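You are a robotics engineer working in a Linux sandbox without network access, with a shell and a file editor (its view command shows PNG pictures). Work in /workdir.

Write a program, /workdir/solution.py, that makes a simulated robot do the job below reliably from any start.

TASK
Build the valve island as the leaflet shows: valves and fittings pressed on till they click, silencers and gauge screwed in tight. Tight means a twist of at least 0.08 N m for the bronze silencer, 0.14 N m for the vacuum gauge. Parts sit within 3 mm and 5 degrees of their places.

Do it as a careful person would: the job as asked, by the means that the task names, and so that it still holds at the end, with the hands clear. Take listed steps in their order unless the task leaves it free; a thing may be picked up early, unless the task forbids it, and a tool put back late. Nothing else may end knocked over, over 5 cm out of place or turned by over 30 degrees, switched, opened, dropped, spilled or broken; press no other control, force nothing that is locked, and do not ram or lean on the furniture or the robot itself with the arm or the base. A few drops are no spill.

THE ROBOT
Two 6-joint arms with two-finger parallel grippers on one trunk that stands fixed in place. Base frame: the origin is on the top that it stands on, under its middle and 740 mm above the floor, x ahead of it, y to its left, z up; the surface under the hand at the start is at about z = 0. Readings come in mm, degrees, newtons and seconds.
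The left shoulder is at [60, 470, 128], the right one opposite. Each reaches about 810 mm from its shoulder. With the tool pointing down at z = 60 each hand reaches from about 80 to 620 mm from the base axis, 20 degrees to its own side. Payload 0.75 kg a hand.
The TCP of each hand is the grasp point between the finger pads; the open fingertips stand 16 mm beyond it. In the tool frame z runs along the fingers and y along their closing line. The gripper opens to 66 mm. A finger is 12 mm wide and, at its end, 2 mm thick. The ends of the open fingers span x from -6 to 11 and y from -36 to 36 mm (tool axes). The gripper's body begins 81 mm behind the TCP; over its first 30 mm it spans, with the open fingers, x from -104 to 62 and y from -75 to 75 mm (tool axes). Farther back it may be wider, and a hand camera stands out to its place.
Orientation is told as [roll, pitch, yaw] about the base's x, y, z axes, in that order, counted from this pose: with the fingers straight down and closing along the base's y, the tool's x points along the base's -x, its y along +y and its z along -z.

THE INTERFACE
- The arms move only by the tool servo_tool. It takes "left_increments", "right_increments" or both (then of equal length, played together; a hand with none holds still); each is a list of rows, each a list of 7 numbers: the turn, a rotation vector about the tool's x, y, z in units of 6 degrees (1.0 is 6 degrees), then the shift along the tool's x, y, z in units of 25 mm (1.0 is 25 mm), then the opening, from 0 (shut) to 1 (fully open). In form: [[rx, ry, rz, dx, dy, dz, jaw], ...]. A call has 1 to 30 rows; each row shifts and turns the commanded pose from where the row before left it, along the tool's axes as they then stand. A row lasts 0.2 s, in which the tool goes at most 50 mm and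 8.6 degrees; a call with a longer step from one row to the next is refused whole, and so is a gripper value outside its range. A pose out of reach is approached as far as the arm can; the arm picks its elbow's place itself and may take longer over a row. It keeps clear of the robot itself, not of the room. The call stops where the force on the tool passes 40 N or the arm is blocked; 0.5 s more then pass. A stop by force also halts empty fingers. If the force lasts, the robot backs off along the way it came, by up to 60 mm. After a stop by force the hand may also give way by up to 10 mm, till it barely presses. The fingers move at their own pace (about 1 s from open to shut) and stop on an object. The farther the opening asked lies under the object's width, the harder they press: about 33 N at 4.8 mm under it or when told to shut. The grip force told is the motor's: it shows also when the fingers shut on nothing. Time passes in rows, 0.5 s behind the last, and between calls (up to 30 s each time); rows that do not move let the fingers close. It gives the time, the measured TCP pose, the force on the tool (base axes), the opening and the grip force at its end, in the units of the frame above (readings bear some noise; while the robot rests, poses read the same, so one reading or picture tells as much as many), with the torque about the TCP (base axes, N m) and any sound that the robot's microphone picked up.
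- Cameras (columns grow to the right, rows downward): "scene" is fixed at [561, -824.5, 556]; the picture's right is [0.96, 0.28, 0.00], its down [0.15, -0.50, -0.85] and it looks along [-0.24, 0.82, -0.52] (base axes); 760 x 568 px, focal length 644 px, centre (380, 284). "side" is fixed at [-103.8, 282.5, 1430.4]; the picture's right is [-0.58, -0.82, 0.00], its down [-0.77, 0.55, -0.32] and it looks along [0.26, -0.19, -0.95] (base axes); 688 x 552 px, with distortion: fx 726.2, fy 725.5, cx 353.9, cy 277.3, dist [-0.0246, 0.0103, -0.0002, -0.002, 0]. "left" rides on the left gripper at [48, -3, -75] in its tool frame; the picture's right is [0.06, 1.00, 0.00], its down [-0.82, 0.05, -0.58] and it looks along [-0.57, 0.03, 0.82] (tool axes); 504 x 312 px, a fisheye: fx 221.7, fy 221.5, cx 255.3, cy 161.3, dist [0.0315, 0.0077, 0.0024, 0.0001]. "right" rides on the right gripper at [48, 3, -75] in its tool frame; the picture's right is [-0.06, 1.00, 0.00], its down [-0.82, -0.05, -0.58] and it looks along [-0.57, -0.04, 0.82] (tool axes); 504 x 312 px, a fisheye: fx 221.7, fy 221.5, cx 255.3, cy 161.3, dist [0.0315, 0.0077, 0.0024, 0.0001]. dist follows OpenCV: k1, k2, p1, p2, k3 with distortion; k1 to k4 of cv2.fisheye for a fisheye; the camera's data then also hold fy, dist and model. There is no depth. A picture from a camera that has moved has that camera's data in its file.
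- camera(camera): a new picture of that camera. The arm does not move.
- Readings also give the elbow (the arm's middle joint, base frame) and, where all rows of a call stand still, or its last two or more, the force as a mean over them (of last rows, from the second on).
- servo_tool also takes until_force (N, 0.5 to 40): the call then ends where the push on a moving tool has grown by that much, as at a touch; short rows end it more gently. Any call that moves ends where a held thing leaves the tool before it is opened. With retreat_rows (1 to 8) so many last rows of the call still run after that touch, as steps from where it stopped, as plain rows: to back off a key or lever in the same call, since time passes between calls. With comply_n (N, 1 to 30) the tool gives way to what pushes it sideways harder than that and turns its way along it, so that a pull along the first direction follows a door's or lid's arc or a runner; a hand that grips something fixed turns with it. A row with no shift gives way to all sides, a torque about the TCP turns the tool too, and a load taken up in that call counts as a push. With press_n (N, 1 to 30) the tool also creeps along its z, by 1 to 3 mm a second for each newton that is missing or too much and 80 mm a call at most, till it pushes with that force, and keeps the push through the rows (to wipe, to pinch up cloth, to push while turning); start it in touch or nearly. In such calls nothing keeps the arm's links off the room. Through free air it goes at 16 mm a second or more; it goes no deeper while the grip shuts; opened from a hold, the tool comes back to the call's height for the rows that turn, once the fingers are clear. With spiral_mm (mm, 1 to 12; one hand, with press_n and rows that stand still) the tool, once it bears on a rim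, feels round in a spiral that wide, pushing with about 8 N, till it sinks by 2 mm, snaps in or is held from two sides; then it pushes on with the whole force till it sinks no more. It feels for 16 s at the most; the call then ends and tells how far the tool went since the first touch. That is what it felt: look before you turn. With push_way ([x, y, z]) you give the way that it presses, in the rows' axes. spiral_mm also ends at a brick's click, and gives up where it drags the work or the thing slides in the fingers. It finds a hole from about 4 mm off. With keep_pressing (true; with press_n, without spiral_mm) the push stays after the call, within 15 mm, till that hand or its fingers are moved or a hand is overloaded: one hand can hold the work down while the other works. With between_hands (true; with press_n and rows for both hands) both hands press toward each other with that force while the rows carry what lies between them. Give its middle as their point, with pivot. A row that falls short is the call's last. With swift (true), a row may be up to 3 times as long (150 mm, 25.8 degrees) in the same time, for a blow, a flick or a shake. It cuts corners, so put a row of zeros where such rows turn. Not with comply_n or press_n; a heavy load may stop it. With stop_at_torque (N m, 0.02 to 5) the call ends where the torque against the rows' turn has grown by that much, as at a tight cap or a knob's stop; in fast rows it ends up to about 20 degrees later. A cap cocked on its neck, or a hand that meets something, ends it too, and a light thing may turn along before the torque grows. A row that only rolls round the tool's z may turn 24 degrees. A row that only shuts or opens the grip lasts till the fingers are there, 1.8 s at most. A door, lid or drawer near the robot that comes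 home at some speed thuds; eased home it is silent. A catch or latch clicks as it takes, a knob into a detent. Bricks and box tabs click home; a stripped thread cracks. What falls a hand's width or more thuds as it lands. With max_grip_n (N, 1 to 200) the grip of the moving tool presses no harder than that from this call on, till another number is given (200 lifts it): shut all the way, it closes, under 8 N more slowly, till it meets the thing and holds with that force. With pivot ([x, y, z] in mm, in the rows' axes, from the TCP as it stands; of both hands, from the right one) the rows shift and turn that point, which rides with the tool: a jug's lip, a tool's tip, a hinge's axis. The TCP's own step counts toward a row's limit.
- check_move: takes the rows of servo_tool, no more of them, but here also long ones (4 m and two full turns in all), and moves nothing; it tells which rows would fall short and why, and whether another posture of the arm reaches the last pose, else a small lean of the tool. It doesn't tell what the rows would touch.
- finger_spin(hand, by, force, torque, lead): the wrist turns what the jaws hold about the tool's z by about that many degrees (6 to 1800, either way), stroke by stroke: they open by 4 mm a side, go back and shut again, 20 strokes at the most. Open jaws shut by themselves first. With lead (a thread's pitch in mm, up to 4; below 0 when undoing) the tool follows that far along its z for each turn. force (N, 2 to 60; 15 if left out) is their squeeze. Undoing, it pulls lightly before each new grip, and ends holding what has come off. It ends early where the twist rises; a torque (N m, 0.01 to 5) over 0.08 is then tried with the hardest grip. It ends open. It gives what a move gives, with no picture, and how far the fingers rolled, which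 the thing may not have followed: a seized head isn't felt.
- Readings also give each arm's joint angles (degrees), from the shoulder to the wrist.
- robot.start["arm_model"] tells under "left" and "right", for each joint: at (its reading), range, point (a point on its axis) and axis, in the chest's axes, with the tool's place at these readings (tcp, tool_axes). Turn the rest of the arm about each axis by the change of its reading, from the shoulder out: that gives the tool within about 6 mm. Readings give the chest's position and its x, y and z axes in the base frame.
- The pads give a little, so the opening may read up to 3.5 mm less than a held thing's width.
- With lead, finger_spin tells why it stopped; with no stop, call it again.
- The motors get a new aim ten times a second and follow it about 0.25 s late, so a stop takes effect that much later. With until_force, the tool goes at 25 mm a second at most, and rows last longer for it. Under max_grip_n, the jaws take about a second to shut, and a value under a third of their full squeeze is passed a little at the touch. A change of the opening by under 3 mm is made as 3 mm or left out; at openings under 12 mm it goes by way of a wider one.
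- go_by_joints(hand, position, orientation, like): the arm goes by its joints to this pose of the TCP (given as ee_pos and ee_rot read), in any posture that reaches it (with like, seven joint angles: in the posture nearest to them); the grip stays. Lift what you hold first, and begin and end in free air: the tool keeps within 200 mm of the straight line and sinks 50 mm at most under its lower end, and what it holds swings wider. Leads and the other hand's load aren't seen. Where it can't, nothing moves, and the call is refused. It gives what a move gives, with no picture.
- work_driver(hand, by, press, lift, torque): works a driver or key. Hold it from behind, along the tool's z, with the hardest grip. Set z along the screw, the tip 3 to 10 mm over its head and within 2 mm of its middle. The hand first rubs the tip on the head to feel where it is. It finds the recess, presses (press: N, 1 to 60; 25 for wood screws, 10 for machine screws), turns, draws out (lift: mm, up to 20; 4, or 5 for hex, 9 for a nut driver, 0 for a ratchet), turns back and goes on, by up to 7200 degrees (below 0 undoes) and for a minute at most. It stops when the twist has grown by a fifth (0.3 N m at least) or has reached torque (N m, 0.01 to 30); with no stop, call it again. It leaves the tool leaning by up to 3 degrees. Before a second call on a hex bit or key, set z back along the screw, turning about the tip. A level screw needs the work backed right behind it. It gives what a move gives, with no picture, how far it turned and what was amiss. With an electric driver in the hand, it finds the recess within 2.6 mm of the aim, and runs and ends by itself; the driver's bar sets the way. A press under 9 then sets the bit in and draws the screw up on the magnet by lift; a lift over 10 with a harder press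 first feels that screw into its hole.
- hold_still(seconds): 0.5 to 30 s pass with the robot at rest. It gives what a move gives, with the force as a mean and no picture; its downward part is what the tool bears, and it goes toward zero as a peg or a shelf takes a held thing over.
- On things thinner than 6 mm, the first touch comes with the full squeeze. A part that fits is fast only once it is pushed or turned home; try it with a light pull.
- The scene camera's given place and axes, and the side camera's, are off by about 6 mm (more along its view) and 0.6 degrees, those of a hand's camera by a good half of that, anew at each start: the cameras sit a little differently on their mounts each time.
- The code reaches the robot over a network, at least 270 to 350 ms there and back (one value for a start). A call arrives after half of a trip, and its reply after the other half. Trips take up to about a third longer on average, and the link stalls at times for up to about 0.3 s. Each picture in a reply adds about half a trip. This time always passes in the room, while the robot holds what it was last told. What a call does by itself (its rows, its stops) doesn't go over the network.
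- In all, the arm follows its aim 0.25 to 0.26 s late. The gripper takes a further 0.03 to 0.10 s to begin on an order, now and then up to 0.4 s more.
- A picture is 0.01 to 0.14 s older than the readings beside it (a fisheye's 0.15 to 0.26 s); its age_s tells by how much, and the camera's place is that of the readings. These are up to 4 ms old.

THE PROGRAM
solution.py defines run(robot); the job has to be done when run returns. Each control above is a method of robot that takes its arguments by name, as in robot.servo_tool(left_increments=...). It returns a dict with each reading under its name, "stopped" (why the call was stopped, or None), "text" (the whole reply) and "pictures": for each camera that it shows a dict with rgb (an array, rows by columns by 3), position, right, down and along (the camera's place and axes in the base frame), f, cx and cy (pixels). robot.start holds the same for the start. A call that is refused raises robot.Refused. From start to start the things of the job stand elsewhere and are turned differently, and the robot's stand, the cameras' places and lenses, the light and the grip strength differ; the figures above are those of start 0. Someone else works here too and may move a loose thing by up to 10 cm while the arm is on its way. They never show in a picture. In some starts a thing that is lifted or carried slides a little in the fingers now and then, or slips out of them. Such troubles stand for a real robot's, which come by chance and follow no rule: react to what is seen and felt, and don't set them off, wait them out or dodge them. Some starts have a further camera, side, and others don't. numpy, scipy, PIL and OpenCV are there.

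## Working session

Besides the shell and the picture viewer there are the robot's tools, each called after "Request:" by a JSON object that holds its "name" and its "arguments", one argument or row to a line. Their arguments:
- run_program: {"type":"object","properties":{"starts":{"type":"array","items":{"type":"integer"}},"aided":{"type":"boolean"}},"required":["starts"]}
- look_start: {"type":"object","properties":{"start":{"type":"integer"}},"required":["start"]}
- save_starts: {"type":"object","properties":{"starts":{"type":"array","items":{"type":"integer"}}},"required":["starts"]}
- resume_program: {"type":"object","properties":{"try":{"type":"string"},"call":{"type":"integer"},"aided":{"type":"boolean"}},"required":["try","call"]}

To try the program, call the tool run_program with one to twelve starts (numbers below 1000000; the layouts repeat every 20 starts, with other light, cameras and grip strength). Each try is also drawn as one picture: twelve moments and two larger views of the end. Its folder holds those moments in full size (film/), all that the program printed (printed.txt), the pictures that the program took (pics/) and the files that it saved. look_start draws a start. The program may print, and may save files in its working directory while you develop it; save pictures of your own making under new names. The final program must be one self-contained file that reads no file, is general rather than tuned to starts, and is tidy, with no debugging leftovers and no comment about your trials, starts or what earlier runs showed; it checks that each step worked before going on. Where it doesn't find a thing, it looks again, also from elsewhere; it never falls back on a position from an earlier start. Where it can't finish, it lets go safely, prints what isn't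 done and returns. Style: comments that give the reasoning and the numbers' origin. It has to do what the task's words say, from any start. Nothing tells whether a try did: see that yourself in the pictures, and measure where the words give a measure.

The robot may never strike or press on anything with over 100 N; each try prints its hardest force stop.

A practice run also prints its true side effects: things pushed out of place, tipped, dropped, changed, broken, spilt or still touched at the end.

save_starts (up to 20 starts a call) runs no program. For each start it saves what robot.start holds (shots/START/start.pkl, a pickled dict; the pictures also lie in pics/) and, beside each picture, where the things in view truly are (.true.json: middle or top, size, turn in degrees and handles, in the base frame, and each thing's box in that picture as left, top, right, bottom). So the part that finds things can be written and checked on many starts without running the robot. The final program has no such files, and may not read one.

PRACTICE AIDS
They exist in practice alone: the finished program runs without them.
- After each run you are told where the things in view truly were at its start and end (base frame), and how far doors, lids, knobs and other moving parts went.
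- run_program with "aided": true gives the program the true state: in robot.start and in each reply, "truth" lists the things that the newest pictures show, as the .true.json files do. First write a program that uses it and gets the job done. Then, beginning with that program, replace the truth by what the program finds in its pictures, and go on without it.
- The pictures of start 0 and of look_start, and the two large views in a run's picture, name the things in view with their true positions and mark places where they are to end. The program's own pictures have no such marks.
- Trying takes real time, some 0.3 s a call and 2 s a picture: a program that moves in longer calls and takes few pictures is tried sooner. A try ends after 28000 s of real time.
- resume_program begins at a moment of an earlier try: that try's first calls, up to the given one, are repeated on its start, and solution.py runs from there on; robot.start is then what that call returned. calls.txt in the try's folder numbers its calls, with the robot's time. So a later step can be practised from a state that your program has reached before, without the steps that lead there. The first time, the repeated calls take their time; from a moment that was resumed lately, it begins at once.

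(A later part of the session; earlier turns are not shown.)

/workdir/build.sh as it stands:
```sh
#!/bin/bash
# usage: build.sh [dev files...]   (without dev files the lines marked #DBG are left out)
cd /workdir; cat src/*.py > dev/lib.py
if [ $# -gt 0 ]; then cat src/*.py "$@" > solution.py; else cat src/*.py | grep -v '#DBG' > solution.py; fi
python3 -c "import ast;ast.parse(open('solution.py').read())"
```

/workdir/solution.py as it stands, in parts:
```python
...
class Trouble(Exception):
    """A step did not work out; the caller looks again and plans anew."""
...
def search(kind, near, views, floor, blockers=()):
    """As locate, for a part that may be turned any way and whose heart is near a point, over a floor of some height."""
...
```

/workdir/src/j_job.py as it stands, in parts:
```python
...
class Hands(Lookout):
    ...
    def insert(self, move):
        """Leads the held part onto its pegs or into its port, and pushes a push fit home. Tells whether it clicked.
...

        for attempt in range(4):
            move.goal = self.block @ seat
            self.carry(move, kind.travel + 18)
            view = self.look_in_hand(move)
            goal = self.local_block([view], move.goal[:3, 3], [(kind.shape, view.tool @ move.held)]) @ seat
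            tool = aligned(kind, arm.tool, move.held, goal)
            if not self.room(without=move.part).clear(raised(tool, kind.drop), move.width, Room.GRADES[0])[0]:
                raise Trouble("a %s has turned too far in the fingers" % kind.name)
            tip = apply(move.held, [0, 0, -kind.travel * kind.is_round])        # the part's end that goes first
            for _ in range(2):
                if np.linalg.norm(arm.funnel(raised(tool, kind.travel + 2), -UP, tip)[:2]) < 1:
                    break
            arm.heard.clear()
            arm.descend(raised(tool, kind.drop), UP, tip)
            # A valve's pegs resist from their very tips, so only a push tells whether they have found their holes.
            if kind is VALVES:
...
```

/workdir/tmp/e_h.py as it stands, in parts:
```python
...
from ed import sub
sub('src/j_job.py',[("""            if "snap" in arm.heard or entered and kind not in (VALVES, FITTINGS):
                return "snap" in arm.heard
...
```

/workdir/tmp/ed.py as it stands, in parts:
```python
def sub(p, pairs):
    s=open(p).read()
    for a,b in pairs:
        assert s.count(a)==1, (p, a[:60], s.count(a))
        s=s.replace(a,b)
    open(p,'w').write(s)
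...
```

```bash
cd /workdir; ./build.sh; grep -E 'Trouble|Giving|Not done|built|Error|STOP' runs/025_*/printed.txt | cut -c10-220; python3 - <<'EOF'
import glob,re
import numpy as np
for f in sorted(glob.glob('runs/025_*/printed.txt')):
    L=open(f).read().split('\n'); out=[]; kind=''
    for i,l in enumerate(L):
        if l.startswith('MOVE'): kind=l.split()[2]
        if 'no click' in l:
            v=np.array(re.findall(r'-?\d+\.\d*',l),float); m=re.findall(r'-?\d+\.\d*',L[i-1])[0]
            from scipy.spatial.transform import Rotation as R
            lean=np.degrees(np.arccos(R.from_rotvec(v[3:],degrees=True).as_matrix()[2,2]))
            out.append('%s m%s z%.1f l%.1f'%(kind[:3],m,v[2],lean))
    print(f[9:16],' | '.join(out))
EOF
python3 tmp/check.py 025 2>&1 | cut -c1-260 | tail -32
```

```text
start81/printed.txt:Trouble: the arm can't come near.
start81/printed.txt:Trouble: a bronze silencer is not where it was.
start81/printed.txt:The valve island is built.
start82/printed.txt:The valve island is built.
start83/printed.txt:Trouble: a valve seal has turned too far in the fingers.
start83/printed.txt:The valve island is built.
start84/printed.txt:The valve island is built.
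start85/printed.txt:Trouble: a place is out of reach.
start85/printed.txt:The valve island is built.
start86/printed.txt:The valve island is built.
start87/printed.txt:The valve island is built.
start88/printed.txt:Trouble: a bronze silencer is not where it was.
start88/printed.txt:The valve island is built.
start89/printed.txt:Trouble: a solenoid valve is not where it was.
start89/printed.txt:The valve island is built.
start90/printed.txt:The valve island is built.
start81 sil m0.94 z4.3 l2.7 | sil m0.73 z3.7 l2.5 | gau m1.06 z4.5 l1.1
start82 sil m0.87 z4.0 l1.7 | sil m0.81 z3.0 l2.1 | gau m1.08 z4.0 l1.0
start83 sil m0.7 z2.8 l1.4 | sil m0.84 z0.7 l0.8 | gau m1.02 z3.3 l1.2
start84 sil m0.84 z3.8 l0.4 | sil m0.6 z4.0 l0.4 | gau m1.01 z3.4 l0.9
start85 sil m0.89 z2.9 l0.4 | sil m0.97 z3.3 l0.3 | gau m1.08 z3.9 l0.9
start86 fit m0.96 z1.3 l0.5 | sil m0.88 z4.7 l2.4 | sil m0.78 z5.0 l4.3 | gau m1.05 z4.0 l1.0
start87 sil m0.81 z4.1 l3.6 | sil m0.97 z3.8 l0.6 | gau m1.02 z3.7 l0.9
start88 sil m0.82 z1.2 l1.6 | sil m0.61 z1.7 l1.2 | gau m1.1 z4.0 l0.3
start89 sil m0.88 z2.5 l1.9 | sil m0.71 z2.8 l1.4 | gau m1.0 z3.6 l0.6
start90 sil m0.6 z2.8 l1.7 | sil m1.05 z3.4 l0.7 | gau m1.06 z3.7 l0.8
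Traceback (most recent call last):
  File "/workdir/tmp/check.py", line 22, in <module>
    for d in sorted(glob.glob('runs/%s_*/log.pkl'%sys.argv[1])): check(d[:-8])
                                                                 ~~~~~^^^^^^^^
  File "/workdir/tmp/check.py", line 16, in check
    if distance(p,s[:3,3])<9 and t['foot_top_z'][0]<46: found[KINDS.index(k),n]=(p-s[:3,3],t.get('tilt',0),wrap(2*(t['yaw']-b[0]['yaw']))/2,t['centre'][2])
                                                                                                           ^^^^
NameError: name 'wrap' is not defined
```

```bash
cd /workdir && sed -i '0,/^def /s//def wrap(d): return (d+180)%360-180\ndef /' tmp/check.py && python3 tmp/check.py 025 2>&1 | cut -c1-260 | tail -32; grep -A14 "no click" runs/025_start86/printed.txt | head -24 | cut -c1-150; echo ...; grep -B12 -A6 "out of reach" runs/025_start85/printed.txt | cut -c1-150; echo ...;  grep -B8 -A6 "too far" runs/025_start83/printed.txt | cut -c1-150; grep -c thud runs/025_*/printed.txt
```

```text
025_start81 15 
025_start82 15 
025_start83 15 
025_start84 15 
025_start85 15 
025_start86 15 
025_start87 15 
025_start88 15 S1(xy 2.0 dz 0 tilt 0 yaw 0)
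025_start89 15 
025_start90 15 
    no click [-1.05  0.62  1.26  0.49  0.12  3.2 ]
    block 0.86 [-0.52 -0.77 -0.1  -0.14  0.04 -0.23]
    on seat push-in fitting 1 0.88 [-1.25 -0.16  2.23 -0.4   0.02  2.72]
    TRUE glance [365.0, 7.0, 42.0] tilt 0
  [call 842 pic 185]
PRESS push-in fitting 2 left cost 1.2 lean 0 t 1514.3
      funnel [-0.68  0.83 -4.11] [-0.21  0.31  0.09]
    lower [ 0.58 -0.25  2.5 ] [-3.2  4.4 -0.5]
    lower [ 0.63 -0.16  1.9 ] [ 3.3 -5.8  3. ]
    lower [ 0.75 -0.25  1.91] [ 2.5 -4.7  3.5]
    lower [ 0.82 -0.34  1.87] [ 3.4 -5.   4.3]
    lower [ 0.67 -0.2   1.96] [ 3.6 -5.1  4.8]
    push 10 [0.14 0.79 0.16] [-2.4  2.1  6.7] set()
    push 15 [0.18 0.69 0.16] [-1.1  2.4 13.3] set()
    push 19 [0.22 0.6  0.16] [-1.1  1.8 17.8] set()
--
    no click [-0.13 -0.13  4.73 -1.89 -1.6  35.47]
    block 0.95 [-0.09  0.6   0.12  0.05  0.05  0.07]
    on seat bronze silencer 1 1.05 [ 0.25 -0.6   1.57 -0.65 -0.22 32.09]
    TRUE glance [430.0, 106.0, 53.0] tilt 0
  [call 1010 pic 214]
    block 1.0 [-0.1   0.52  0.2  -0.01  0.02 -0.04]
      funnel [-0.07  0.03 -0.35] [-0.17  0.17 -0.  ]
SCREW bronze silencer left 320 [-1.36  0.86  2.17] t 1918.9
...
    push 10 [-0.01 -0.21  1.51] [-2.  -2.1 12.6] set()
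    push 15 [-0.   -0.26  1.56] [-1.   3.9 14.2] set()
    push 19 [ 0.02 -0.28  1.41] [-0.6  2.1 16.7] set()
      heard snap in ['bear', 'push', 'insert'] 1315.5
    push 22 [-0.1  -0.21  1.27] [ 0.6 -3.  21.7] {'snap'}
    block 0.82 [-0.33 -0.33 -0.35 -0.07 -0.02  0.03]
    on seat push-in fitting 1 0.88 [-0.05  0.    1.1  -0.18  0.01  2.45]
    TRUE glance [354.0, -78.0, 41.0] tilt 0
  [call 697 pic 156]
    examine push-in fitting 0.83 [517.89 262.46   8.71] 2.0
      near left tray 0.8 [ 0.13 -0.18 -0.15]
MOVE push-in fitting 1 left bench cost 24.6 16 22 leans [24. 20.] t 1343.9
Trouble: a place is out of reach.
  [call 727 pic 169]
    examine push-in fitting 0.95 [454.98 156.45   7.92] 0.6
      near left tray 0.85 [ 0.28  0.22 -0.22]
MOVE push-in fitting 1 left bench cost 23.9 16 22 leans [15.  0.] t 1405.1
    hover 0.99 0.2
      funnel [ 0.63 -0.36  1.21] [ 0.01  0.29 -0.05]
...
    hover 1.61 0.9
      funnel [-0.52  0.07 -0.73] [-0.21 -0.09 -0.2 ]
    lower [ 0.6  -0.39  1.32] [ 1.  -0.5  1.3]
    lower [ 0.09 -0.22  0.28] [ 2.  -0.8  1.1]
    shut 23.8 24 [-0.7   0.17 -1.49]
    in hand 1.39 [ 0.12  0.07 -0.32] tilt 0.6 23.8
    in hand 1.4 [ 0.06  0.01 -0.12] tilt 0.2 23.8
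    block 0.74 [ 0.12 -0.03 -0.04  0.06 -0.05 -0.05]
Trouble: a valve seal has turned too far in the fingers.
    in hand 1.31 [ 0.1  -0.01 -0.09] tilt 0.1 23.8
    lower [-0.56  0.91 -1.26] [ 1.5 -1.   1.3]
    set 3.337951595838245 [ 1.5 -1.   1.3]
    follow block 0.78 [ 0.1   0.22 -0.07  0.36  0.01 -0.09]
  [call 297 pic 106]
    examine valve seal 1.4 [431.21 380.95  19.05] 1.6
runs/025_start81/printed.txt:0
runs/025_start82/printed.txt:0
runs/025_start83/printed.txt:0
runs/025_start84/printed.txt:0
runs/025_start85/printed.txt:0
runs/025_start86/printed.txt:0
runs/025_start87/printed.txt:0
runs/025_start88/printed.txt:0
runs/025_start89/printed.txt:0
runs/025_start90/printed.txt:0
```

```bash
cd /workdir && python3 - <<'EOF'
import sys
sys.path.insert(0,'tmp')
from ed import sub
sub('src/j_job.py',[('raise Trouble("a %s has turned too far in the fingers" % kind.name)','raise Trouble("the fingers have no room at the seat of a %s" % kind.name)')])
EOF
./build.sh && python3 - <<'EOF'
import ast,re,collections
src=open('solution.py').read(); t=ast.parse(src)
used=collections.Counter()
for n in ast.walk(t):
    if isinstance(n,ast.Name) and isinstance(n.ctx,ast.Load): used[n.id]+=1
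    if isinstance(n,ast.Attribute) and isinstance(n.ctx,ast.Load): used[n.attr]+=1
for n in ast.walk(t):
    if isinstance(n,(ast.FunctionDef,ast.ClassDef)) and not used[n.name] and not n.name.startswith('__'): print('unused def',n.name)
    if isinstance(n,ast.Name) and isinstance(n.ctx,ast.Store) and not used[n.id] and n.id!='_': print('unused name',n.id,n.lineno)
    if isinstance(n,ast.Attribute) and isinstance(n.ctx,ast.Store) and not used[n.attr]: print('unused attr',n.attr,n.lineno)
    if isinstance(n,ast.FunctionDef):
        loads={m.id for m in ast.walk(n) if isinstance(m,ast.Name) and isinstance(m.ctx,ast.Load)}
        for m in ast.walk(n):
            if isinstance(m,ast.Name) and isinstance(m.ctx,ast.Store) and m.id not in loads and m.id!='_': print('unused local',n.name,m.id)
            if isinstance(m,ast.arg) and m.arg not in loads and m.arg not in('self','cls'): print('unused arg',n.name,m.arg)
for i,l in enumerate(src.split('\n')):
    if re.search(r'(?i)\b(trial|tries|practice|earlier run|start \d|debug|todo|sim\b|truth)',l) or len(l)>120: print(i+1,l)
print([l.strip() for l in src.split('\n') if 'print(' in l])
EOF
cp -r src tmp/src_026; cp solution.py tmp/solution_026.py
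```

```text
unused local sweep row
unused local sweep row
unused def run
1061         random, tries = np.random.default_rng(int(arm.reply["clock"])), 600 + 10 * len(targets)
1062         aims = targets[random.integers(len(targets), size=tries)]
1064                  * Rotation.from_rotvec(random.normal(0, [16, 22, 0], (tries, 3)), degrees=True)
1065                  * Rotation.from_euler("z", random.uniform(-130, 130, (tries, 1)), degrees=True))
1066         tools = np.tile(FINGERS_DOWN, (tries, 1, 1))
1069         rays = unit(np.c_[random.uniform(-0.35, 0.35, tries), random.uniform(-0.4, -0.2, tries), np.ones(tries)])
1071         tools[:, :3, 3] = aims - rays * random.uniform(*distances, (tries, 1)) - cameras[:, :3, 3]
1237     # Half of the tries lie as the part would on a level floor.
['print("Trouble: %s." % trouble)', 'print("Trouble: %s." % trouble)', 'print("Trouble: %s." % trouble)', 'print("Trouble: %s." % trouble)', 'print("Not done: %s." % ", ".join(undone) if undone else "The valve island is built.")', 'print("Giving up: %s." % trouble)']
```

```bash
cd /workdir && grep -n "^def sweep" -A28 solution.py; sed -n 1230,1245p solution.py
```

```text
783:def sweep(views, shape, pose, spans, spread, blockers=()):
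784-    """Finds a big thing that stands on the bench, within spans (x, y and turn) of pose. Returns what fit_edges does.
785-
786-    All places are tried in steps of 5 mm and 2 degrees, and the five where most edges show are fitted.
787-    """
788-    xs, ys, turns = (np.arange(-span, span + 0.1, step) for span, step in zip(spans, (5, 5, 2)))
789-    places = np.stack(np.meshgrid(xs, ys, 0, indexing="ij"), -1).reshape(-1, 3)
790-    scores = np.zeros((len(turns), len(places)))
791-    for view in views:
792-        maps, to_camera = edge_maps(view), inverse(view.camera)
793-        moves = np.float32(places @ to_camera[:3, :3].T)[:, None]
794-        for row, turn in zip(scores, turns):
795-            local = to_camera @ turned(pose, turn)
796-            shown = shape.seen_from(inverse(local)[:3, 3])
797-            shown = shown[::len(shown) // 150 + 1]
798-            points = apply(local, shape.points[shown])
799-            along = view.pixels(points + shape.tangents[shown] @ local[:3, :3].T) - view.pixels(points)
800-            way = np.round(np.arctan2(along[:, 0], -along[:, 1]) / np.pi * 8).astype(int) % 8
801-            pixels = (view.pixels(np.float32(points) + moves) + 0.5).astype(int)
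802-            row += maps[way, pixels[..., 1].clip(0, maps.shape[1] - 1),
803-                        pixels[..., 0].clip(0, maps.shape[2] - 1)].sum(1)
804-    scores = scores.reshape(len(turns), len(xs), len(ys))
805-    peaks = np.argwhere(scores == maximum_filter(scores, 3))
806-    guesses = [shift(xs[i], ys[j]) @ turned(pose, turns[k])
807-               for k, i, j in peaks[np.argsort(-scores[tuple(peaks.T)])[:5]]]
808-    return max((fit_edges(views, shape, guess, spread, (7, 6, 5, 4, 3, 2, 2, 1.5), blockers=blockers)
809-                for guess in guesses), key=lambda fit: fit[1])
810-
811-
    return max(fits, key=lambda fit: fit[1])


def search(kind, near, views, floor, blockers=()):
    """As locate, for a part that may be turned any way and whose heart is near a point, over a floor of some height."""
    spread = [3 + 0.25 * kind.blur] * 3 + [120] * 3
    poses = jostle(np.tile(shift(*near) @ inverse(kind.heart), (2400, 1, 1)), spread, kind.heart)
    # Half of the tries lie as the part would on a level floor.
    rests = np.array([shift(*near[:2], floor) @ rot_z(yaw) @ rest for rest in kind.lies for yaw in range(0, 360, 6)])
    rests[:, :2, 3] -= (rests @ kind.heart)[:, :2, 3] - near[:2]
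    poses[::2] = jostle(rests[np.arange(1200) % len(rests)], spread[:3] + [5, 5, 5], kind.heart)
    return locate(kind, poses, views, spread, kind.heart, blockers)


def track(kind, held, view):
    """The pose of a part in the hand, in the tool's frame, and its merit.
```

```bash
cd /workdir && grep -c "samples" src/e_room.py; sed -i 's/# Half of the tries lie/# Half of the guesses lie/' src/f_find.py && sed -i 's/\btries\b/draws/g' src/e_room.py && ./build.sh && diff solution.py tmp/solution_026.py | grep -c '^<'; python3 -c "import solution"; rm -rf tmp/src_026; cp -r src tmp/src_026; cp solution.py tmp/solution_026.py
```

```text
0
8
```

Request:
{"name": "run_program", "arguments": {
  "starts": [91,92,93,94,95,96,97,98,99,100]
}}

```text
start 91: the program ran to its end; ended at 2679 s after 1422 calls; force stops 0; side effects: none; picture: runs/026_start91/film.png
truly, at the start (base frame, mm): manifold block middle [404.0, -3.0, 25.0], turned -85.0 degrees; valve seal middle [430.0, 383.0, 18.0], turned -90.0 degrees; valve seal middle [430.0, 327.0, 18.0], turned -90.0 degrees; valve seal middle [430.0, 271.0, 18.0], turned -90.0 degrees; valve seal middle [430.0, 215.0, 18.0], turned -90.0 degrees; solenoid valve middle [455.0, -256.0, 19.0], turned 178.0 degrees; push-in fitting middle [457.0, 449.0, 8.0], turned -71.0 degrees; solenoid valve middle [236.0, -249.0, 19.0], turned -174.0 degrees; push-in fitting middle [282.0, 396.0, 16.0], turned -106.0 degrees; solenoid valve middle [501.0, -406.0, 17.0], turned -3.0 degrees; push-in fitting middle [531.0, 243.0, 8.0], turned -159.0 degrees; solenoid valve middle [314.0, -417.0, 19.0], turned 77.0 degrees; push-in fitting middle [495.0, 236.0, 16.0], turned 169.0 degrees; bronze silencer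 middle [443.0, -358.0, 18.0], turned 34.0 degrees; bronze silencer middle [260.0, -313.0, 18.0], turned 60.0 degrees; vacuum gauge middle [516.0, -285.0, 21.0], turned 67.0 degrees
truly, at the end (base frame, mm): manifold block middle [404.0, -3.0, 25.0], turned -85.0 degrees; valve seal middle [416.0, 64.0, 37.0], turned -84.0 degrees; valve seal middle [419.0, 20.0, 37.0], turned -85.0 degrees; valve seal middle [428.0, -67.0, 37.0], turned -85.0 degrees; valve seal middle [423.0, -23.0, 37.0], turned -85.0 degrees; solenoid valve middle [420.0, 20.0, 66.0], turned -84.0 degrees; push-in fitting middle [362.0, 59.0, 41.0], turned 66.0 degrees; solenoid valve middle [424.0, -24.0, 66.0], turned -85.0 degrees; push-in fitting middle [366.0, 15.0, 41.0], turned -97.0 degrees; solenoid valve middle [428.0, -67.0, 66.0], turned -85.0 degrees; push-in fitting middle [370.0, -28.0, 41.0], turned 119.0 degrees; solenoid valve middle [415.0, 64.0, 66.0], turned -84.0 degrees; push-in fitting middle [374.0, -72.0, 41.0], turned -165.0 degrees; bronze silencer middle [364.0, 116.0, 50.0], turned -33.0 degrees; bronze silencer middle [420.0, 121.0, 50.0], turned 117.0 degrees; vacuum gauge middle [415.0, -124.0, 48.0], turned 107.0 degrees
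Trouble: the arm was stopped on its way.
Trouble: a push-in fitting is not where it was.
Trouble: the arm was stopped on its way.
The valve island is built.

start 92: the program ran to its end; ended at 2241 s after 1220 calls; force stops 1, the hardest at 40 N; side effects: none; picture: runs/026_start92/film.png
truly, at the start (base frame, mm): manifold block middle [395.0, -56.0, 25.0], turned -83.0 degrees; valve seal middle [409.0, 340.0, 18.0], turned -88.0 degrees; valve seal middle [411.0, 284.0, 18.0], turned -88.0 degrees; valve seal middle [413.0, 228.0, 18.0], turned -88.0 degrees; valve seal middle [416.0, 172.0, 18.0], turned -88.0 degrees; solenoid valve middle [373.0, -472.0, 19.0], turned -176.0 degrees; push-in fitting middle [485.0, 347.0, 10.0], turned -37.0 degrees; solenoid valve middle [377.0, -308.0, 19.0], turned 68.0 degrees; push-in fitting middle [245.0, 181.0, 16.0], turned 103.0 degrees; solenoid valve middle [459.0, -483.0, 19.0], turned -86.0 degrees; push-in fitting middle [247.0, 243.0, 16.0], turned 97.0 degrees; solenoid valve middle [224.0, -351.0, 18.0], turned -176.0 degrees; push-in fitting middle [468.0, 155.0, 16.0], turned 127.0 degrees; bronze silencer middle [482.0, -309.0, 18.0], turned -42.0 degrees; bronze silencer middle [225.0, -485.0, 10.0], turned 21.0 degrees; vacuum gauge middle [221.0, -280.0, 19.0], turned -141.0 degrees
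truly, at the end (base frame, mm): manifold block middle [395.0, -56.0, 25.0], turned -83.0 degrees; valve seal middle [415.0, -75.0, 37.0], turned -84.0 degrees; valve seal middle [421.0, -119.0, 37.0], turned 97.0 degrees; valve seal middle [405.0, 12.0, 37.0], turned -83.0 degrees; valve seal middle [410.0, -32.0, 37.0], turned -83.0 degrees; solenoid valve middle [421.0, -120.0, 66.0], turned -83.0 degrees; push-in fitting middle [351.0, 5.0, 41.0], turned -145.0 degrees; solenoid valve middle [410.0, -32.0, 66.0], turned -83.0 degrees; push-in fitting middle [367.0, -126.0, 41.0], turned 124.0 degrees; solenoid valve middle [404.0, 11.0, 66.0], turned -83.0 degrees; push-in fitting middle [362.0, -82.0, 41.0], turned -153.0 degrees; solenoid valve middle [415.0, -76.0, 66.0], turned -82.0 degrees; push-in fitting middle [356.0, -39.0, 41.0], turned 111.0 degrees; bronze silencer middle [407.0, 68.0, 50.0], turned 82.0 degrees; bronze silencer middle [352.0, 61.0, 50.0], turned 143.0 degrees; vacuum gauge middle [410.0, -177.0, 48.0], turned -122.0 degrees
Trouble: a solenoid valve is not where it was.
The valve island is built.

start 93: the program ran to its end; ended at 2225 s after 1234 calls; force stops 0; side effects: none; picture: runs/026_start93/film.png
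truly, at the start (base frame, mm): manifold block middle [410.0, -23.0, 25.0], turned -89.0 degrees; valve seal middle [415.0, 388.0, 18.0], turned -87.0 degrees; valve seal middle [418.0, 332.0, 18.0], turned -87.0 degrees; valve seal middle [420.0, 276.0, 18.0], turned -87.0 degrees; valve seal middle [423.0, 220.0, 18.0], turned -87.0 degrees; solenoid valve middle [499.0, -285.0, 19.0], turned -7.0 degrees; push-in fitting middle [352.0, 221.0, 16.0], turned 32.0 degrees; solenoid valve middle [370.0, -289.0, 19.0], turned -136.0 degrees; push-in fitting middle [430.0, 177.0, 10.0], turned -89.0 degrees; solenoid valve middle [278.0, -240.0, 19.0], turned 96.0 degrees; push-in fitting middle [476.0, 372.0, 16.0], turned -142.0 degrees; solenoid valve middle [270.0, -312.0, 19.0], turned -117.0 degrees; push-in fitting middle [194.0, 284.0, 8.0], turned -39.0 degrees; bronze silencer middle [373.0, -454.0, 14.0], turned 145.0 degrees; bronze silencer middle [535.0, -390.0, 10.0], turned -8.0 degrees; vacuum gauge middle [224.0, -401.0, 21.0], turned -52.0 degrees
truly, at the end (base frame, mm): manifold block middle [410.0, -23.0, 25.0], turned -89.0 degrees; valve seal middle [429.0, -88.0, 37.0], turned -88.0 degrees; valve seal middle [427.0, 0.0, 37.0], turned -90.0 degrees; valve seal middle [428.0, -44.0, 37.0], turned -89.0 degrees; valve seal middle [426.0, 44.0, 37.0], turned -89.0 degrees; solenoid valve middle [427.0, -1.0, 66.0], turned -89.0 degrees; push-in fitting middle [373.0, -1.0, 41.0], turned -143.0 degrees; solenoid valve middle [426.0, 43.0, 66.0], turned -89.0 degrees; push-in fitting middle [372.0, 43.0, 41.0], turned 142.0 degrees; solenoid valve middle [428.0, -45.0, 66.0], turned -89.0 degrees; push-in fitting middle [375.0, -89.0, 41.0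], turned -176.0 degrees; solenoid valve middle [429.0, -89.0, 66.0], turned -89.0 degrees; push-in fitting middle [374.0, -45.0, 41.0], turned 13.0 degrees; bronze silencer middle [435.0, 100.0, 50.0], turned 112.0 degrees; bronze silencer middle [379.0, 99.0, 50.0], turned -60.0 degrees; vacuum gauge middle [412.0, -145.0, 48.0], turned -59.0 degrees
Trouble: a push-in fitting is not where it was.
The valve island is built.

start 94: the program ran to its end; ended at 2114 s after 1122 calls; force stops 0; side effects: none; picture: runs/026_start94/film.png
truly, at the start (base frame, mm): manifold block middle [358.0, 32.0, 25.0], turned -82.0 degrees; valve seal middle [408.0, 450.0, 18.0], turned -85.0 degrees; valve seal middle [412.0, 394.0, 18.0], turned -85.0 degrees; valve seal middle [417.0, 338.0, 18.0], turned -85.0 degrees; valve seal middle [421.0, 282.0, 18.0], turned -85.0 degrees; solenoid valve middle [372.0, -190.0, 19.0], turned 67.0 degrees; push-in fitting middle [273.0, 385.0, 16.0], turned 104.0 degrees; solenoid valve middle [637.0, -334.0, 11.0], turned -174.0 degrees; push-in fitting middle [466.0, 378.0, 16.0], turned 179.0 degrees; solenoid valve middle [523.0, -234.0, 16.0], turned 0.0 degrees; push-in fitting middle [342.0, 299.0, 16.0], turned 25.0 degrees; solenoid valve middle [231.0, -247.0, 18.0], turned 180.0 degrees; push-in fitting middle [362.0, 264.0, 16.0], turned -116.0 degrees; bronze silencer middle [310.0, -237.0, 18.0], turned 80.0 degrees; bronze silencer middle [483.0, -421.0, 10.0], turned -84.0 degrees; vacuum gauge middle [381.0, -352.0, 29.0], turned -84.0 degrees
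truly, at the end (base frame, mm): manifold block middle [358.0, 32.0, 25.0], turned -82.0 degrees; valve seal middle [366.0, 100.0, 37.0], turned -82.0 degrees; valve seal middle [379.0, 13.0, 37.0], turned -83.0 degrees; valve seal middle [372.0, 57.0, 37.0], turned -81.0 degrees; valve seal middle [386.0, -31.0, 37.0], turned -82.0 degrees; solenoid valve middle [379.0, 13.0, 66.0], turned -82.0 degrees; push-in fitting middle [312.0, 92.0, 41.0], turned -141.0 degrees; solenoid valve middle [385.0, -31.0, 66.0], turned -82.0 degrees; push-in fitting middle [332.0, -38.0, 41.0], turned -177.0 degrees; solenoid valve middle [372.0, 56.0, 66.0], turned -82.0 degrees; push-in fitting middle [325.0, 5.0, 41.0], turned -151.0 degrees; solenoid valve middle [366.0, 100.0, 66.0], turned -80.0 degrees; push-in fitting middle [319.0, 49.0, 41.0], turned -172.0 degrees; bronze silencer middle [368.0, 157.0, 50.0], turned -66.0 degrees; bronze silencer middle [312.0, 149.0, 50.0], turned -90.0 degrees; vacuum gauge middle [375.0, -89.0, 48.0], turned -108.0 degrees
Trouble: a solenoid valve is not where it was.
The valve island is built.

start 95: the program ran to its end; ended at 6824 s after 3355 calls; force stops 1, the hardest at 40 N; side effects: none; picture: runs/026_start95/film.png
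truly, at the start (base frame, mm): manifold block middle [412.0, -75.0, 25.0], turned -88.0 degrees; valve seal middle [430.0, 333.0, 18.0], turned -90.0 degrees; valve seal middle [430.0, 277.0, 18.0], turned -90.0 degrees; valve seal middle [430.0, 221.0, 18.0], turned -90.0 degrees; valve seal middle [430.0, 165.0, 18.0], turned -90.0 degrees; solenoid valve middle [466.0, -326.0, 19.0], turned -39.0 degrees; push-in fitting middle [351.0, 381.0, 10.0], turned 72.0 degrees; solenoid valve middle [239.0, -469.0, 19.0], turned 180.0 degrees; push-in fitting middle [376.0, 332.0, 16.0], turned -55.0 degrees; solenoid valve middle [287.0, -296.0, 19.0], turned -53.0 degrees; push-in fitting middle [244.0, 241.0, 16.0], turned 93.0 degrees; solenoid valve middle [495.0, -390.0, 19.0], turned 28.0 degrees; push-in fitting middle [539.0, 252.0, 8.0], turned -131.0 degrees; bronze silencer middle [263.0, -352.0, 18.0], turned -14.0 degrees; bronze silencer middle [355.0, -292.0, 18.0], turned -27.0 degrees; vacuum gauge middle [372.0, -479.0, 29.0], turned 106.0 degrees
truly, at the end (base frame, mm): manifold block middle [412.0, -75.0, 25.0], turned -88.0 degrees; valve seal middle [432.0, -141.0, 37.0], turned -88.0 degrees; valve seal middle [427.0, -8.0, 37.0], turned 92.0 degrees; valve seal middle [429.0, -52.0, 37.0], turned -89.0 degrees; valve seal middle [431.0, -96.0, 37.0], turned -88.0 degrees; solenoid valve middle [425.0, -29.0, 65.0], turned -88.0 degrees; push-in fitting middle [351.0, 381.0, 10.0], turned 69.0 degrees; solenoid valve middle [427.0, -7.0, 69.0], turned -88.0 degrees; push-in fitting middle [376.0, 331.0, 16.0], turned -55.0 degrees; solenoid valve middle [431.0, -97.0, 66.0], turned -87.0 degrees; push-in fitting middle [244.0, 241.0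, 16.0], turned 97.0 degrees; solenoid valve middle [429.0, -53.0, 66.0], turned -88.0 degrees; push-in fitting middle [539.0, 252.0, 8.0], turned -131.0 degrees; bronze silencer middle [262.0, -352.0, 18.0], turned -14.0 degrees; bronze silencer middle [355.0, -292.0, 18.0], turned -27.0 degrees; vacuum gauge middle [372.0, -479.0, 29.0], turned 106.0 degrees
Trouble: a valve seal is not where it was.
Trouble: a solenoid valve has slipped out of the fingers.
Trouble: a solenoid valve is not where it was.
Trouble: the fingers have no room at the seat of a solenoid valve.
Trouble: a solenoid valve is not on its seat.
Trouble: a solenoid valve is not made out in the hand.
Trouble: a solenoid valve is not on its seat.
Trouble: a solenoid valve is not on its seat.
Trouble: no solenoid valve can be gripped.
Trouble: no solenoid valve can be gripped.
Trouble: no solenoid valve can be gripped.
Trouble: no solenoid valve can be gripped.
Trouble: no solenoid valve can be gripped.
Trouble: no solenoid valve can be gripped.
Trouble: no solenoid valve can be gripped.
Trouble: no solenoid valve can be gripped.
Trouble: no solenoid valve can be gripped.
Trouble: no solenoid valve can be gripped.
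Trouble: no solenoid valve can be gripped.
Giving up: no solenoid valve can be gripped.
Not done: solenoid valve 4, push-in fitting 1, push-in fitting 2, push-in fitting 3, push-in fitting 4, bronze silencer 1, bronze silencer 2, vacuum gauge 1.

start 96: the program ran to its end; ended at 2062 s after 1129 calls; force stops 0; side effects: none; picture: runs/026_start96/film.png
truly, at the start (base frame, mm): manifold block middle [399.0, -49.0, 25.0], turned -91.0 degrees; valve seal middle [413.0, 337.0, 18.0], turned -90.0 degrees; valve seal middle [413.0, 281.0, 18.0], turned -90.0 degrees; valve seal middle [413.0, 225.0, 18.0], turned -90.0 degrees; valve seal middle [412.0, 169.0, 18.0], turned -90.0 degrees; solenoid valve middle [228.0, -350.0, 19.0], turned 104.0 degrees; push-in fitting middle [265.0, 195.0, 16.0], turned 10.0 degrees; solenoid valve middle [540.0, -353.0, 11.0], turned -50.0 degrees; push-in fitting middle [277.0, 68.0, 8.0], turned -91.0 degrees; solenoid valve middle [419.0, -364.0, 19.0], turned 140.0 degrees; push-in fitting middle [231.0, 138.0, 16.0], turned 90.0 degrees; solenoid valve middle [348.0, -309.0, 19.0], turned -46.0 degrees; push-in fitting middle [258.0, 281.0, 16.0], turned 83.0 degrees; bronze silencer middle [285.0, -501.0, 10.0], turned 66.0 degrees; bronze silencer middle [387.0, -451.0, 18.0], turned -8.0 degrees; vacuum gauge middle [483.0, -450.0, 21.0], turned -44.0 degrees
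truly, at the end (base frame, mm): manifold block middle [399.0, -49.0, 25.0], turned -91.0 degrees; valve seal middle [416.0, -116.0, 37.0], turned 89.0 degrees; valve seal middle [416.0, -72.0, 37.0], turned 88.0 degrees; valve seal middle [417.0, -28.0, 37.0], turned -92.0 degrees; valve seal middle [418.0, 16.0, 37.0], turned -91.0 degrees; solenoid valve middle [417.0, -28.0, 66.0], turned -90.0 degrees; push-in fitting middle [362.0, -71.0, 41.0], turned 124.0 degrees; solenoid valve middle [418.0, 16.0, 66.0], turned -90.0 degrees; push-in fitting middle [364.0, 17.0, 41.0], turned 69.0 degrees; solenoid valve middle [415.0, -116.0, 66.0], turned -91.0 degrees; push-in fitting middle [361.0, -115.0, 41.0], turned 140.0 degrees; solenoid valve middle [416.0, -72.0, 66.0], turned -91.0 degrees; push-in fitting middle [363.0, -27.0, 41.0], turned 158.0 degrees; bronze silencer middle [373.0, 73.0, 50.0], turned 18.0 degrees; bronze silencer middle [429.0, 72.0, 50.0], turned -33.0 degrees; vacuum gauge middle [396.0, -171.0, 48.0], turned -42.0 degrees
The valve island is built.

start 97: the program ran to its end; ended at 2350 s after 1256 calls; force stops 0; side effects: none; picture: runs/026_start97/film.png
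truly, at the start (base frame, mm): manifold block middle [368.0, 95.0, 25.0], turned -95.0 degrees; valve seal middle [420.0, 497.0, 18.0], turned -91.0 degrees; valve seal middle [419.0, 441.0, 18.0], turned -91.0 degrees; valve seal middle [417.0, 385.0, 18.0], turned -91.0 degrees; valve seal middle [416.0, 329.0, 18.0], turned -91.0 degrees; solenoid valve middle [507.0, -231.0, 18.0], turned 0.0 degrees; push-in fitting middle [465.0, 329.0, 16.0], turned 71.0 degrees; solenoid valve middle [439.0, -327.0, 19.0], turned -57.0 degrees; push-in fitting middle [496.0, 454.0, 10.0], turned -4.0 degrees; solenoid valve middle [408.0, -199.0, 19.0], turned 150.0 degrees; push-in fitting middle [320.0, 349.0, 16.0], turned 67.0 degrees; solenoid valve middle [335.0, -258.0, 19.0], turned -47.0 degrees; push-in fitting middle [505.0, 346.0, 8.0], turned -37.0 degrees; bronze silencer middle [399.0, -97.0, 16.0], turned 13.0 degrees; bronze silencer middle [265.0, -158.0, 18.0], turned -119.0 degrees; vacuum gauge middle [262.0, -335.0, 29.0], turned 27.0 degrees
truly, at the end (base frame, mm): manifold block middle [367.0, 95.0, 25.0], turned -95.0 degrees; valve seal middle [388.0, 115.0, 37.0], turned -94.0 degrees; valve seal middle [380.0, 27.0, 37.0], turned -95.0 degrees; valve seal middle [391.0, 159.0, 37.0], turned -95.0 degrees; valve seal middle [383.0, 71.0, 37.0], turned -95.0 degrees; solenoid valve middle [383.0, 71.0, 66.0], turned -95.0 degrees; push-in fitting middle [326.0, 32.0, 41.0], turned -125.0 degrees; solenoid valve middle [387.0, 115.0, 66.0], turned -95.0 degrees; push-in fitting middle [330.0, 76.0, 41.0], turned -166.0 degrees; solenoid valve middle [391.0, 159.0, 66.0], turned -94.0 degrees; push-in fitting middle [337.0, 164.0, 41.0],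 turned 104.0 degrees; solenoid valve middle [380.0, 28.0, 66.0], turned -95.0 degrees; push-in fitting middle [333.0, 120.0, 41.0], turned -180.0 degrees; bronze silencer middle [350.0, 219.0, 50.0], turned 133.0 degrees; bronze silencer middle [405.0, 214.0, 50.0], turned -29.0 degrees; vacuum gauge middle [357.0, -27.0, 48.0], turned -22.0 degrees
The valve island is built.

start 98: the program ran to its end; ended at 2227 s after 1223 calls; force stops 0; side effects: none; picture: runs/026_start98/film.png
truly, at the start (base frame, mm): manifold block middle [396.0, -55.0, 25.0], turned -89.0 degrees; valve seal middle [430.0, 333.0, 18.0], turned -90.0 degrees; valve seal middle [430.0, 277.0, 18.0], turned -90.0 degrees; valve seal middle [430.0, 221.0, 18.0], turned -90.0 degrees; valve seal middle [430.0, 165.0, 18.0], turned -90.0 degrees; solenoid valve middle [458.0, -304.0, 19.0], turned -128.0 degrees; push-in fitting middle [376.0, 186.0, 16.0], turned -149.0 degrees; solenoid valve middle [265.0, -363.0, 19.0], turned -8.0 degrees; push-in fitting middle [253.0, 179.0, 16.0], turned 175.0 degrees; solenoid valve middle [411.0, -375.0, 19.0], turned 126.0 degrees; push-in fitting middle [329.0, 305.0, 16.0], turned 107.0 degrees; solenoid valve middle [547.0, -363.0, 11.0], turned -156.0 degrees; push-in fitting middle [277.0, 252.0, 16.0], turned -53.0 degrees; bronze silencer middle [489.0, -443.0, 18.0], turned -149.0 degrees; bronze silencer middle [376.0, -454.0, 18.0], turned 115.0 degrees; vacuum gauge middle [267.0, -268.0, 29.0], turned 175.0 degrees
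truly, at the end (base frame, mm): manifold block middle [396.0, -55.0, 25.0], turned -89.0 degrees; valve seal middle [416.0, -121.0, 37.0], turned -90.0 degrees; valve seal middle [413.0, 12.0, 37.0], turned -90.0 degrees; valve seal middle [415.0, -76.0, 37.0], turned -88.0 degrees; valve seal middle [414.0, -33.0, 37.0], turned -89.0 degrees; solenoid valve middle [416.0, -121.0, 66.0], turned -89.0 degrees; push-in fitting middle [362.0, -122.0, 41.0], turned 154.0 degrees; solenoid valve middle [413.0, 11.0, 66.0], turned -89.0 degrees; push-in fitting middle [361.0, -78.0, 41.0], turned 165.0 degrees; solenoid valve middle [414.0, -33.0, 66.0], turned -89.0 degrees; push-in fitting middle [359.0, 10.0, 41.0], turned -175.0 degrees; solenoid valve middle [415.0, -77.0, 66.0], turned -89.0 degrees; push-in fitting middle [360.0, -34.0, 41.0], turned -120.0 degrees; bronze silencer middle [366.0, 66.0, 50.0], turned 90.0 degrees; bronze silencer middle [422.0, 67.0, 50.0], turned 90.0 degrees; vacuum gauge middle [399.0, -177.0, 48.0], turned -160.0 degrees
Trouble: the arm was stopped on its way.
Trouble: a solenoid valve is not where it was.
Trouble: the arm was stopped on its way.
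Trouble: the arm was stopped on its way.
The valve island is built.

start 99: the program ran to its end; ended at 2148 s after 1159 calls; force stops 0; side effects: none; picture: runs/026_start99/film.png
truly, at the start (base frame, mm): manifold block middle [363.0, 44.0, 25.0], turned -85.0 degrees; valve seal middle [414.0, 442.0, 18.0], turned -88.0 degrees; valve seal middle [416.0, 386.0, 18.0], turned -88.0 degrees; valve seal middle [417.0, 330.0, 18.0], turned -88.0 degrees; valve seal middle [419.0, 274.0, 18.0], turned -88.0 degrees; solenoid valve middle [234.0, -222.0, 18.0], turned 180.0 degrees; push-in fitting middle [484.0, 201.0, 8.0], turned -80.0 degrees; solenoid valve middle [508.0, -368.0, 18.0], turned 0.0 degrees; push-in fitting middle [210.0, 419.0, 9.0], turned -136.0 degrees; solenoid valve middle [285.0, -303.0, 19.0], turned -114.0 degrees; push-in fitting middle [250.0, 327.0, 16.0], turned -152.0 degrees; solenoid valve middle [416.0, -385.0, 19.0], turned -91.0 degrees; push-in fitting middle [176.0, 291.0, 8.0], turned 139.0 degrees; bronze silencer middle [284.0, -174.0, 18.0], turned 95.0 degrees; bronze silencer middle [511.0, -240.0, 14.0], turned -102.0 degrees; vacuum gauge middle [310.0, -386.0, 29.0], turned -107.0 degrees
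truly, at the end (base frame, mm): manifold block middle [363.0, 44.0, 25.0], turned -85.0 degrees; valve seal middle [379.0, 67.0, 37.0], turned -84.0 degrees; valve seal middle [375.0, 112.0, 37.0], turned -84.0 degrees; valve seal middle [383.0, 24.0, 37.0], turned -85.0 degrees; valve seal middle [387.0, -20.0, 37.0], turned -85.0 degrees; solenoid valve middle [375.0, 111.0, 66.0], turned -85.0 degrees; push-in fitting middle [325.0, 63.0, 41.0], turned -160.0 degrees; solenoid valve middle [378.0, 68.0, 66.0], turned -84.0 degrees; push-in fitting middle [329.0, 19.0, 41.0], turned -127.0 degrees; solenoid valve middle [382.0, 23.0, 66.0], turned -85.0 degrees; push-in fitting middle [321.0, 107.0, 41.0], turned 176.0 degrees; solenoid valve middle [386.0, -20.0, 66.0], turned -85.0 degrees; push-in fitting middle [333.0, -25.0, 41.0], turned -48.0 degrees; bronze silencer middle [379.0, 168.0, 50.0], turned -33.0 degrees; bronze silencer middle [324.0, 163.0, 50.0], turned 153.0 degrees; vacuum gauge middle [374.0, -77.0, 48.0], turned -166.0 degrees
Trouble: the fingers have no room at the seat of a valve seal.
The valve island is built.

start 100: the program ran to its end; ended at 2175 s after 1175 calls; force stops 0; side effects: none; picture: runs/026_start100/film.png
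truly, at the start (base frame, mm): manifold block middle [401.0, 42.0, 25.0], turned -88.0 degrees; valve seal middle [430.0, 433.0, 18.0], turned -90.0 degrees; valve seal middle [430.0, 377.0, 18.0], turned -90.0 degrees; valve seal middle [430.0, 321.0, 18.0], turned -90.0 degrees; valve seal middle [430.0, 265.0, 18.0], turned -90.0 degrees; solenoid valve middle [386.0, -184.0, 19.0], turned 108.0 degrees; push-in fitting middle [524.0, 449.0, 8.0], turned -91.0 degrees; solenoid valve middle [509.0, -233.0, 18.0], turned 0.0 degrees; push-in fitting middle [483.0, 252.0, 16.0], turned 174.0 degrees; solenoid valve middle [255.0, -334.0, 19.0], turned 99.0 degrees; push-in fitting middle [486.0, 345.0, 16.0], turned -112.0 degrees; solenoid valve middle [216.0, -250.0, 15.0], turned 180.0 degrees; push-in fitting middle [258.0, 304.0, 16.0], turned -142.0 degrees; bronze silencer middle [240.0, -172.0, 18.0], turned 76.0 degrees; bronze silencer middle [304.0, -169.0, 18.0], turned 170.0 degrees; vacuum gauge middle [532.0, -374.0, 21.0], turned 90.0 degrees
truly, at the end (base frame, mm): manifold block middle [401.0, 42.0, 25.0], turned -88.0 degrees; valve seal middle [416.0, 109.0, 37.0], turned -88.0 degrees; valve seal middle [418.0, 64.0, 37.0], turned -87.0 degrees; valve seal middle [421.0, 21.0, 37.0], turned -88.0 degrees; valve seal middle [422.0, -22.0, 37.0], turned -87.0 degrees; solenoid valve middle [418.0, 65.0, 66.0], turned -88.0 degrees; push-in fitting middle [362.0, 107.0, 41.0], turned -160.0 degrees; solenoid valve middle [422.0, -23.0, 66.0], turned -88.0 degrees; push-in fitting middle [364.0, 63.0, 41.0], turned -156.0 degrees; solenoid valve middle [416.0, 109.0, 66.0], turned -88.0 degrees; push-in fitting middle [368.0, -25.0, 41.0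], turned 149.0 degrees; solenoid valve middle [420.0, 21.0, 66.0], turned -88.0 degrees; push-in fitting middle [366.0, 19.0, 41.0], turned -150.0 degrees; bronze silencer middle [368.0, 163.0, 50.0], turned 133.0 degrees; bronze silencer middle [424.0, 165.0, 50.0], turned -26.0 degrees; vacuum gauge middle [406.0, -80.0, 48.0], turned -132.0 degrees
The valve island is built.
```

View /workdir/runs/026_start95/film.png

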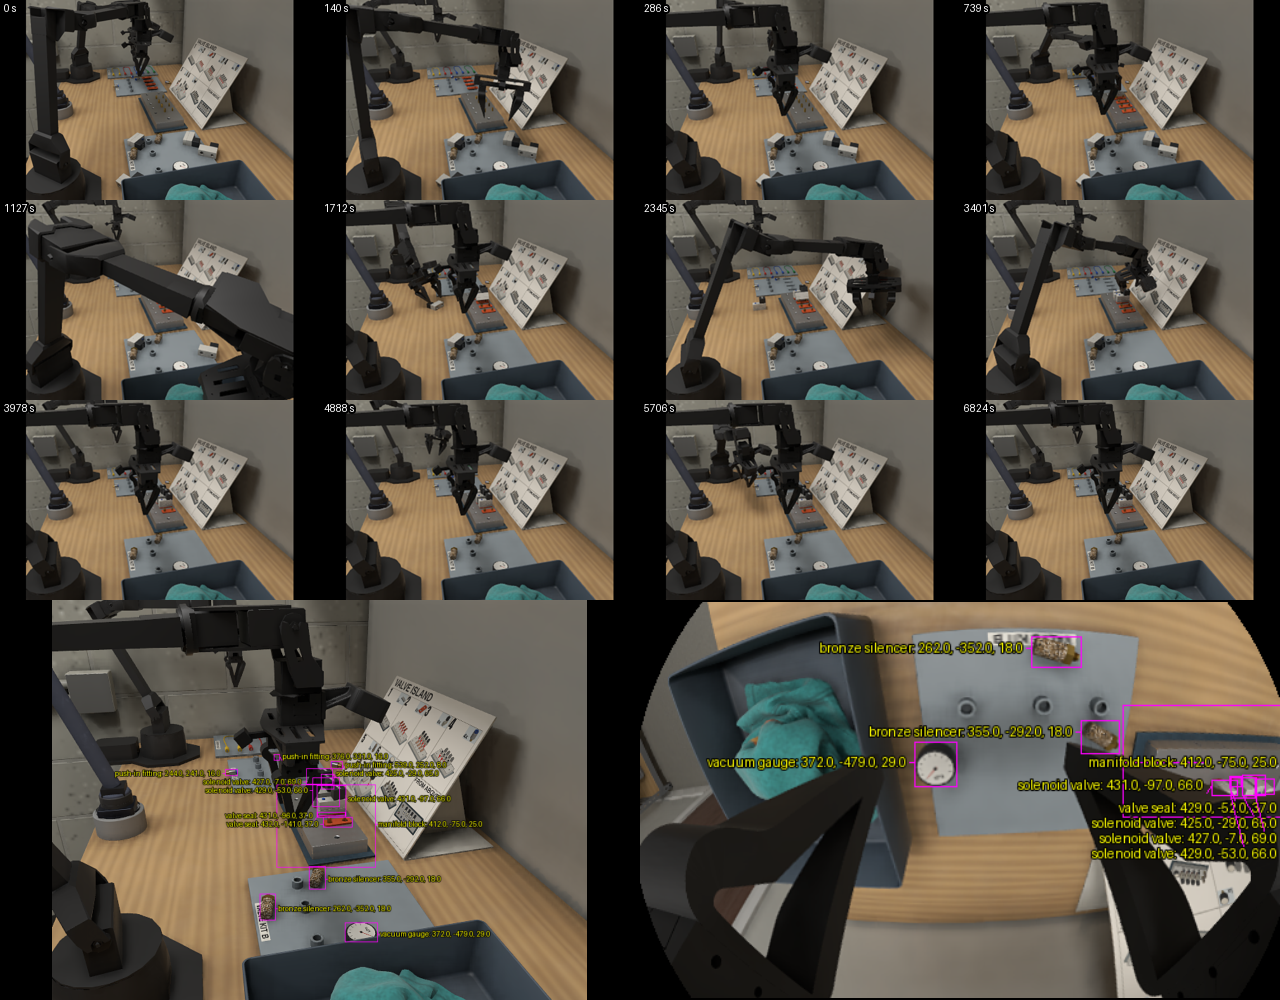

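```bash
cd /workdir; cat > tmp/seq.py <<'EOF'
import sys
calls=[l.split() for l in open('/workdir/runs/%s/calls.txt'%sys.argv[1])]
seq=''.join({'camera':'C','servo_tool':'.','go_by_joints':'j'}.get(c[3],'?') for c in calls)
for i in range(int(sys.argv[2]),min(len(seq),int(sys.argv[3])),100): print('%5d %6s'%(i+1,calls[i][1]),seq[i:i+100])
EOF
python3 tmp/seq.py 026_start95 100 1600
```

```text
  101  223.7 C.C.C.C.C.C.C.C.C.C..C.C.C.C.C.C.C.C.C.C..Cj........C.C.....C.C.C..C....C.C.C.C.C.C.C.C..C.C.C..Cj..
  201  455.7 .......C.Cj.....j............C..C.C.C.Cj........C.C......C.C.C..Cj.........C.Cj............C..C.C.C.
  301  625.2 Cj........C.Cj............C...C.C.C..Cj.........C.Cj.....j..............C...C.C.C.Cj.............C.C
  401  787.9 j.....j................C...j................C.C.C.C.C..Cj............C..Cj.....j....................
  501  958.2 ........C.C.C.C.C.C.C.C.C.C.C...C.C.C.C.C.C.C.C.C.C.C.C.C.C.C.C.C.C.C.C.C.C.C.C.C.C.C.C.C.C.C.C.C.C.
  601 1158.6 C.C..C.C.C.C.C.C.C.C.C.C.C.C.C.C.C.C.C.C.C.C.C.C.C.C.C.C.C..C.C.C.Cj............C.Cj.....j..........
  701 1371.1 ...C..C......C.....C.C.C.C.C.C.C.C.C.C.C.C.C.C.C.C.C.C.C.C.C.C.C.C.C.C.C.C.C.C.C.C.C.C.C.C..C.C.C.C.
  801 1566.3 C.C.C.C.C.C.C.C.C.C.C.C.C.C.C.C.C.C.C.C.C.C.C.C.C.C.Cj............C.Cj.....j.............j.........C
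  901 1792.6 ..C.C.C...C.C.C.C.C.C.C.C.C..C..C.C.C.C.C.C.C.C.C.C.C.C.C.C.C.C.C.C.C.C.C.C.C.C.C.C.C.C..C.C.C.C.C.C
 1001 2000.0 .C.C.C.C.C.C.C.C.C.C.C.C.C.C.C.C.C.C.C.C..C.C.C.Cj.................C.Cj.....j.............C.....C...
 1101 2192.7 ..........C.C.C.C.C.C.C.C.C.C.C.C.C.C.C.C.C.C.C.C.C.C.C.C.C.C.C.C.C.C.C.C.C.C.C.C.C.C..C.C.C.C.C.C.C
 1201 2389.1 .C.C.C.C.C.C.C.C.C.C.C.C.C.C.C.C.C.C..C.C.C.Cj.................C.Cj.....j...............C..C...j....
 1301 2590.3 ...............C.C...j...................C.C...C.C.C.C.C.C.C.C.C.C.C.C.C.C.C.C.C.C.C.C.C.C.C.C.C.C.C
 1401 2770.7 .C.C.C.C.C.C..C..C.C.C.C.C.C.C.C.C.C.C.C.C.C.C.C.C.C.C.C.C.C.C.C.C.C.C.C..C.C.C.Cj.................C
 1501 2994.1 .Cj.....j...............C..C...j....................C.C....j....................C.C...C.C.C.C.C.C.C.
```

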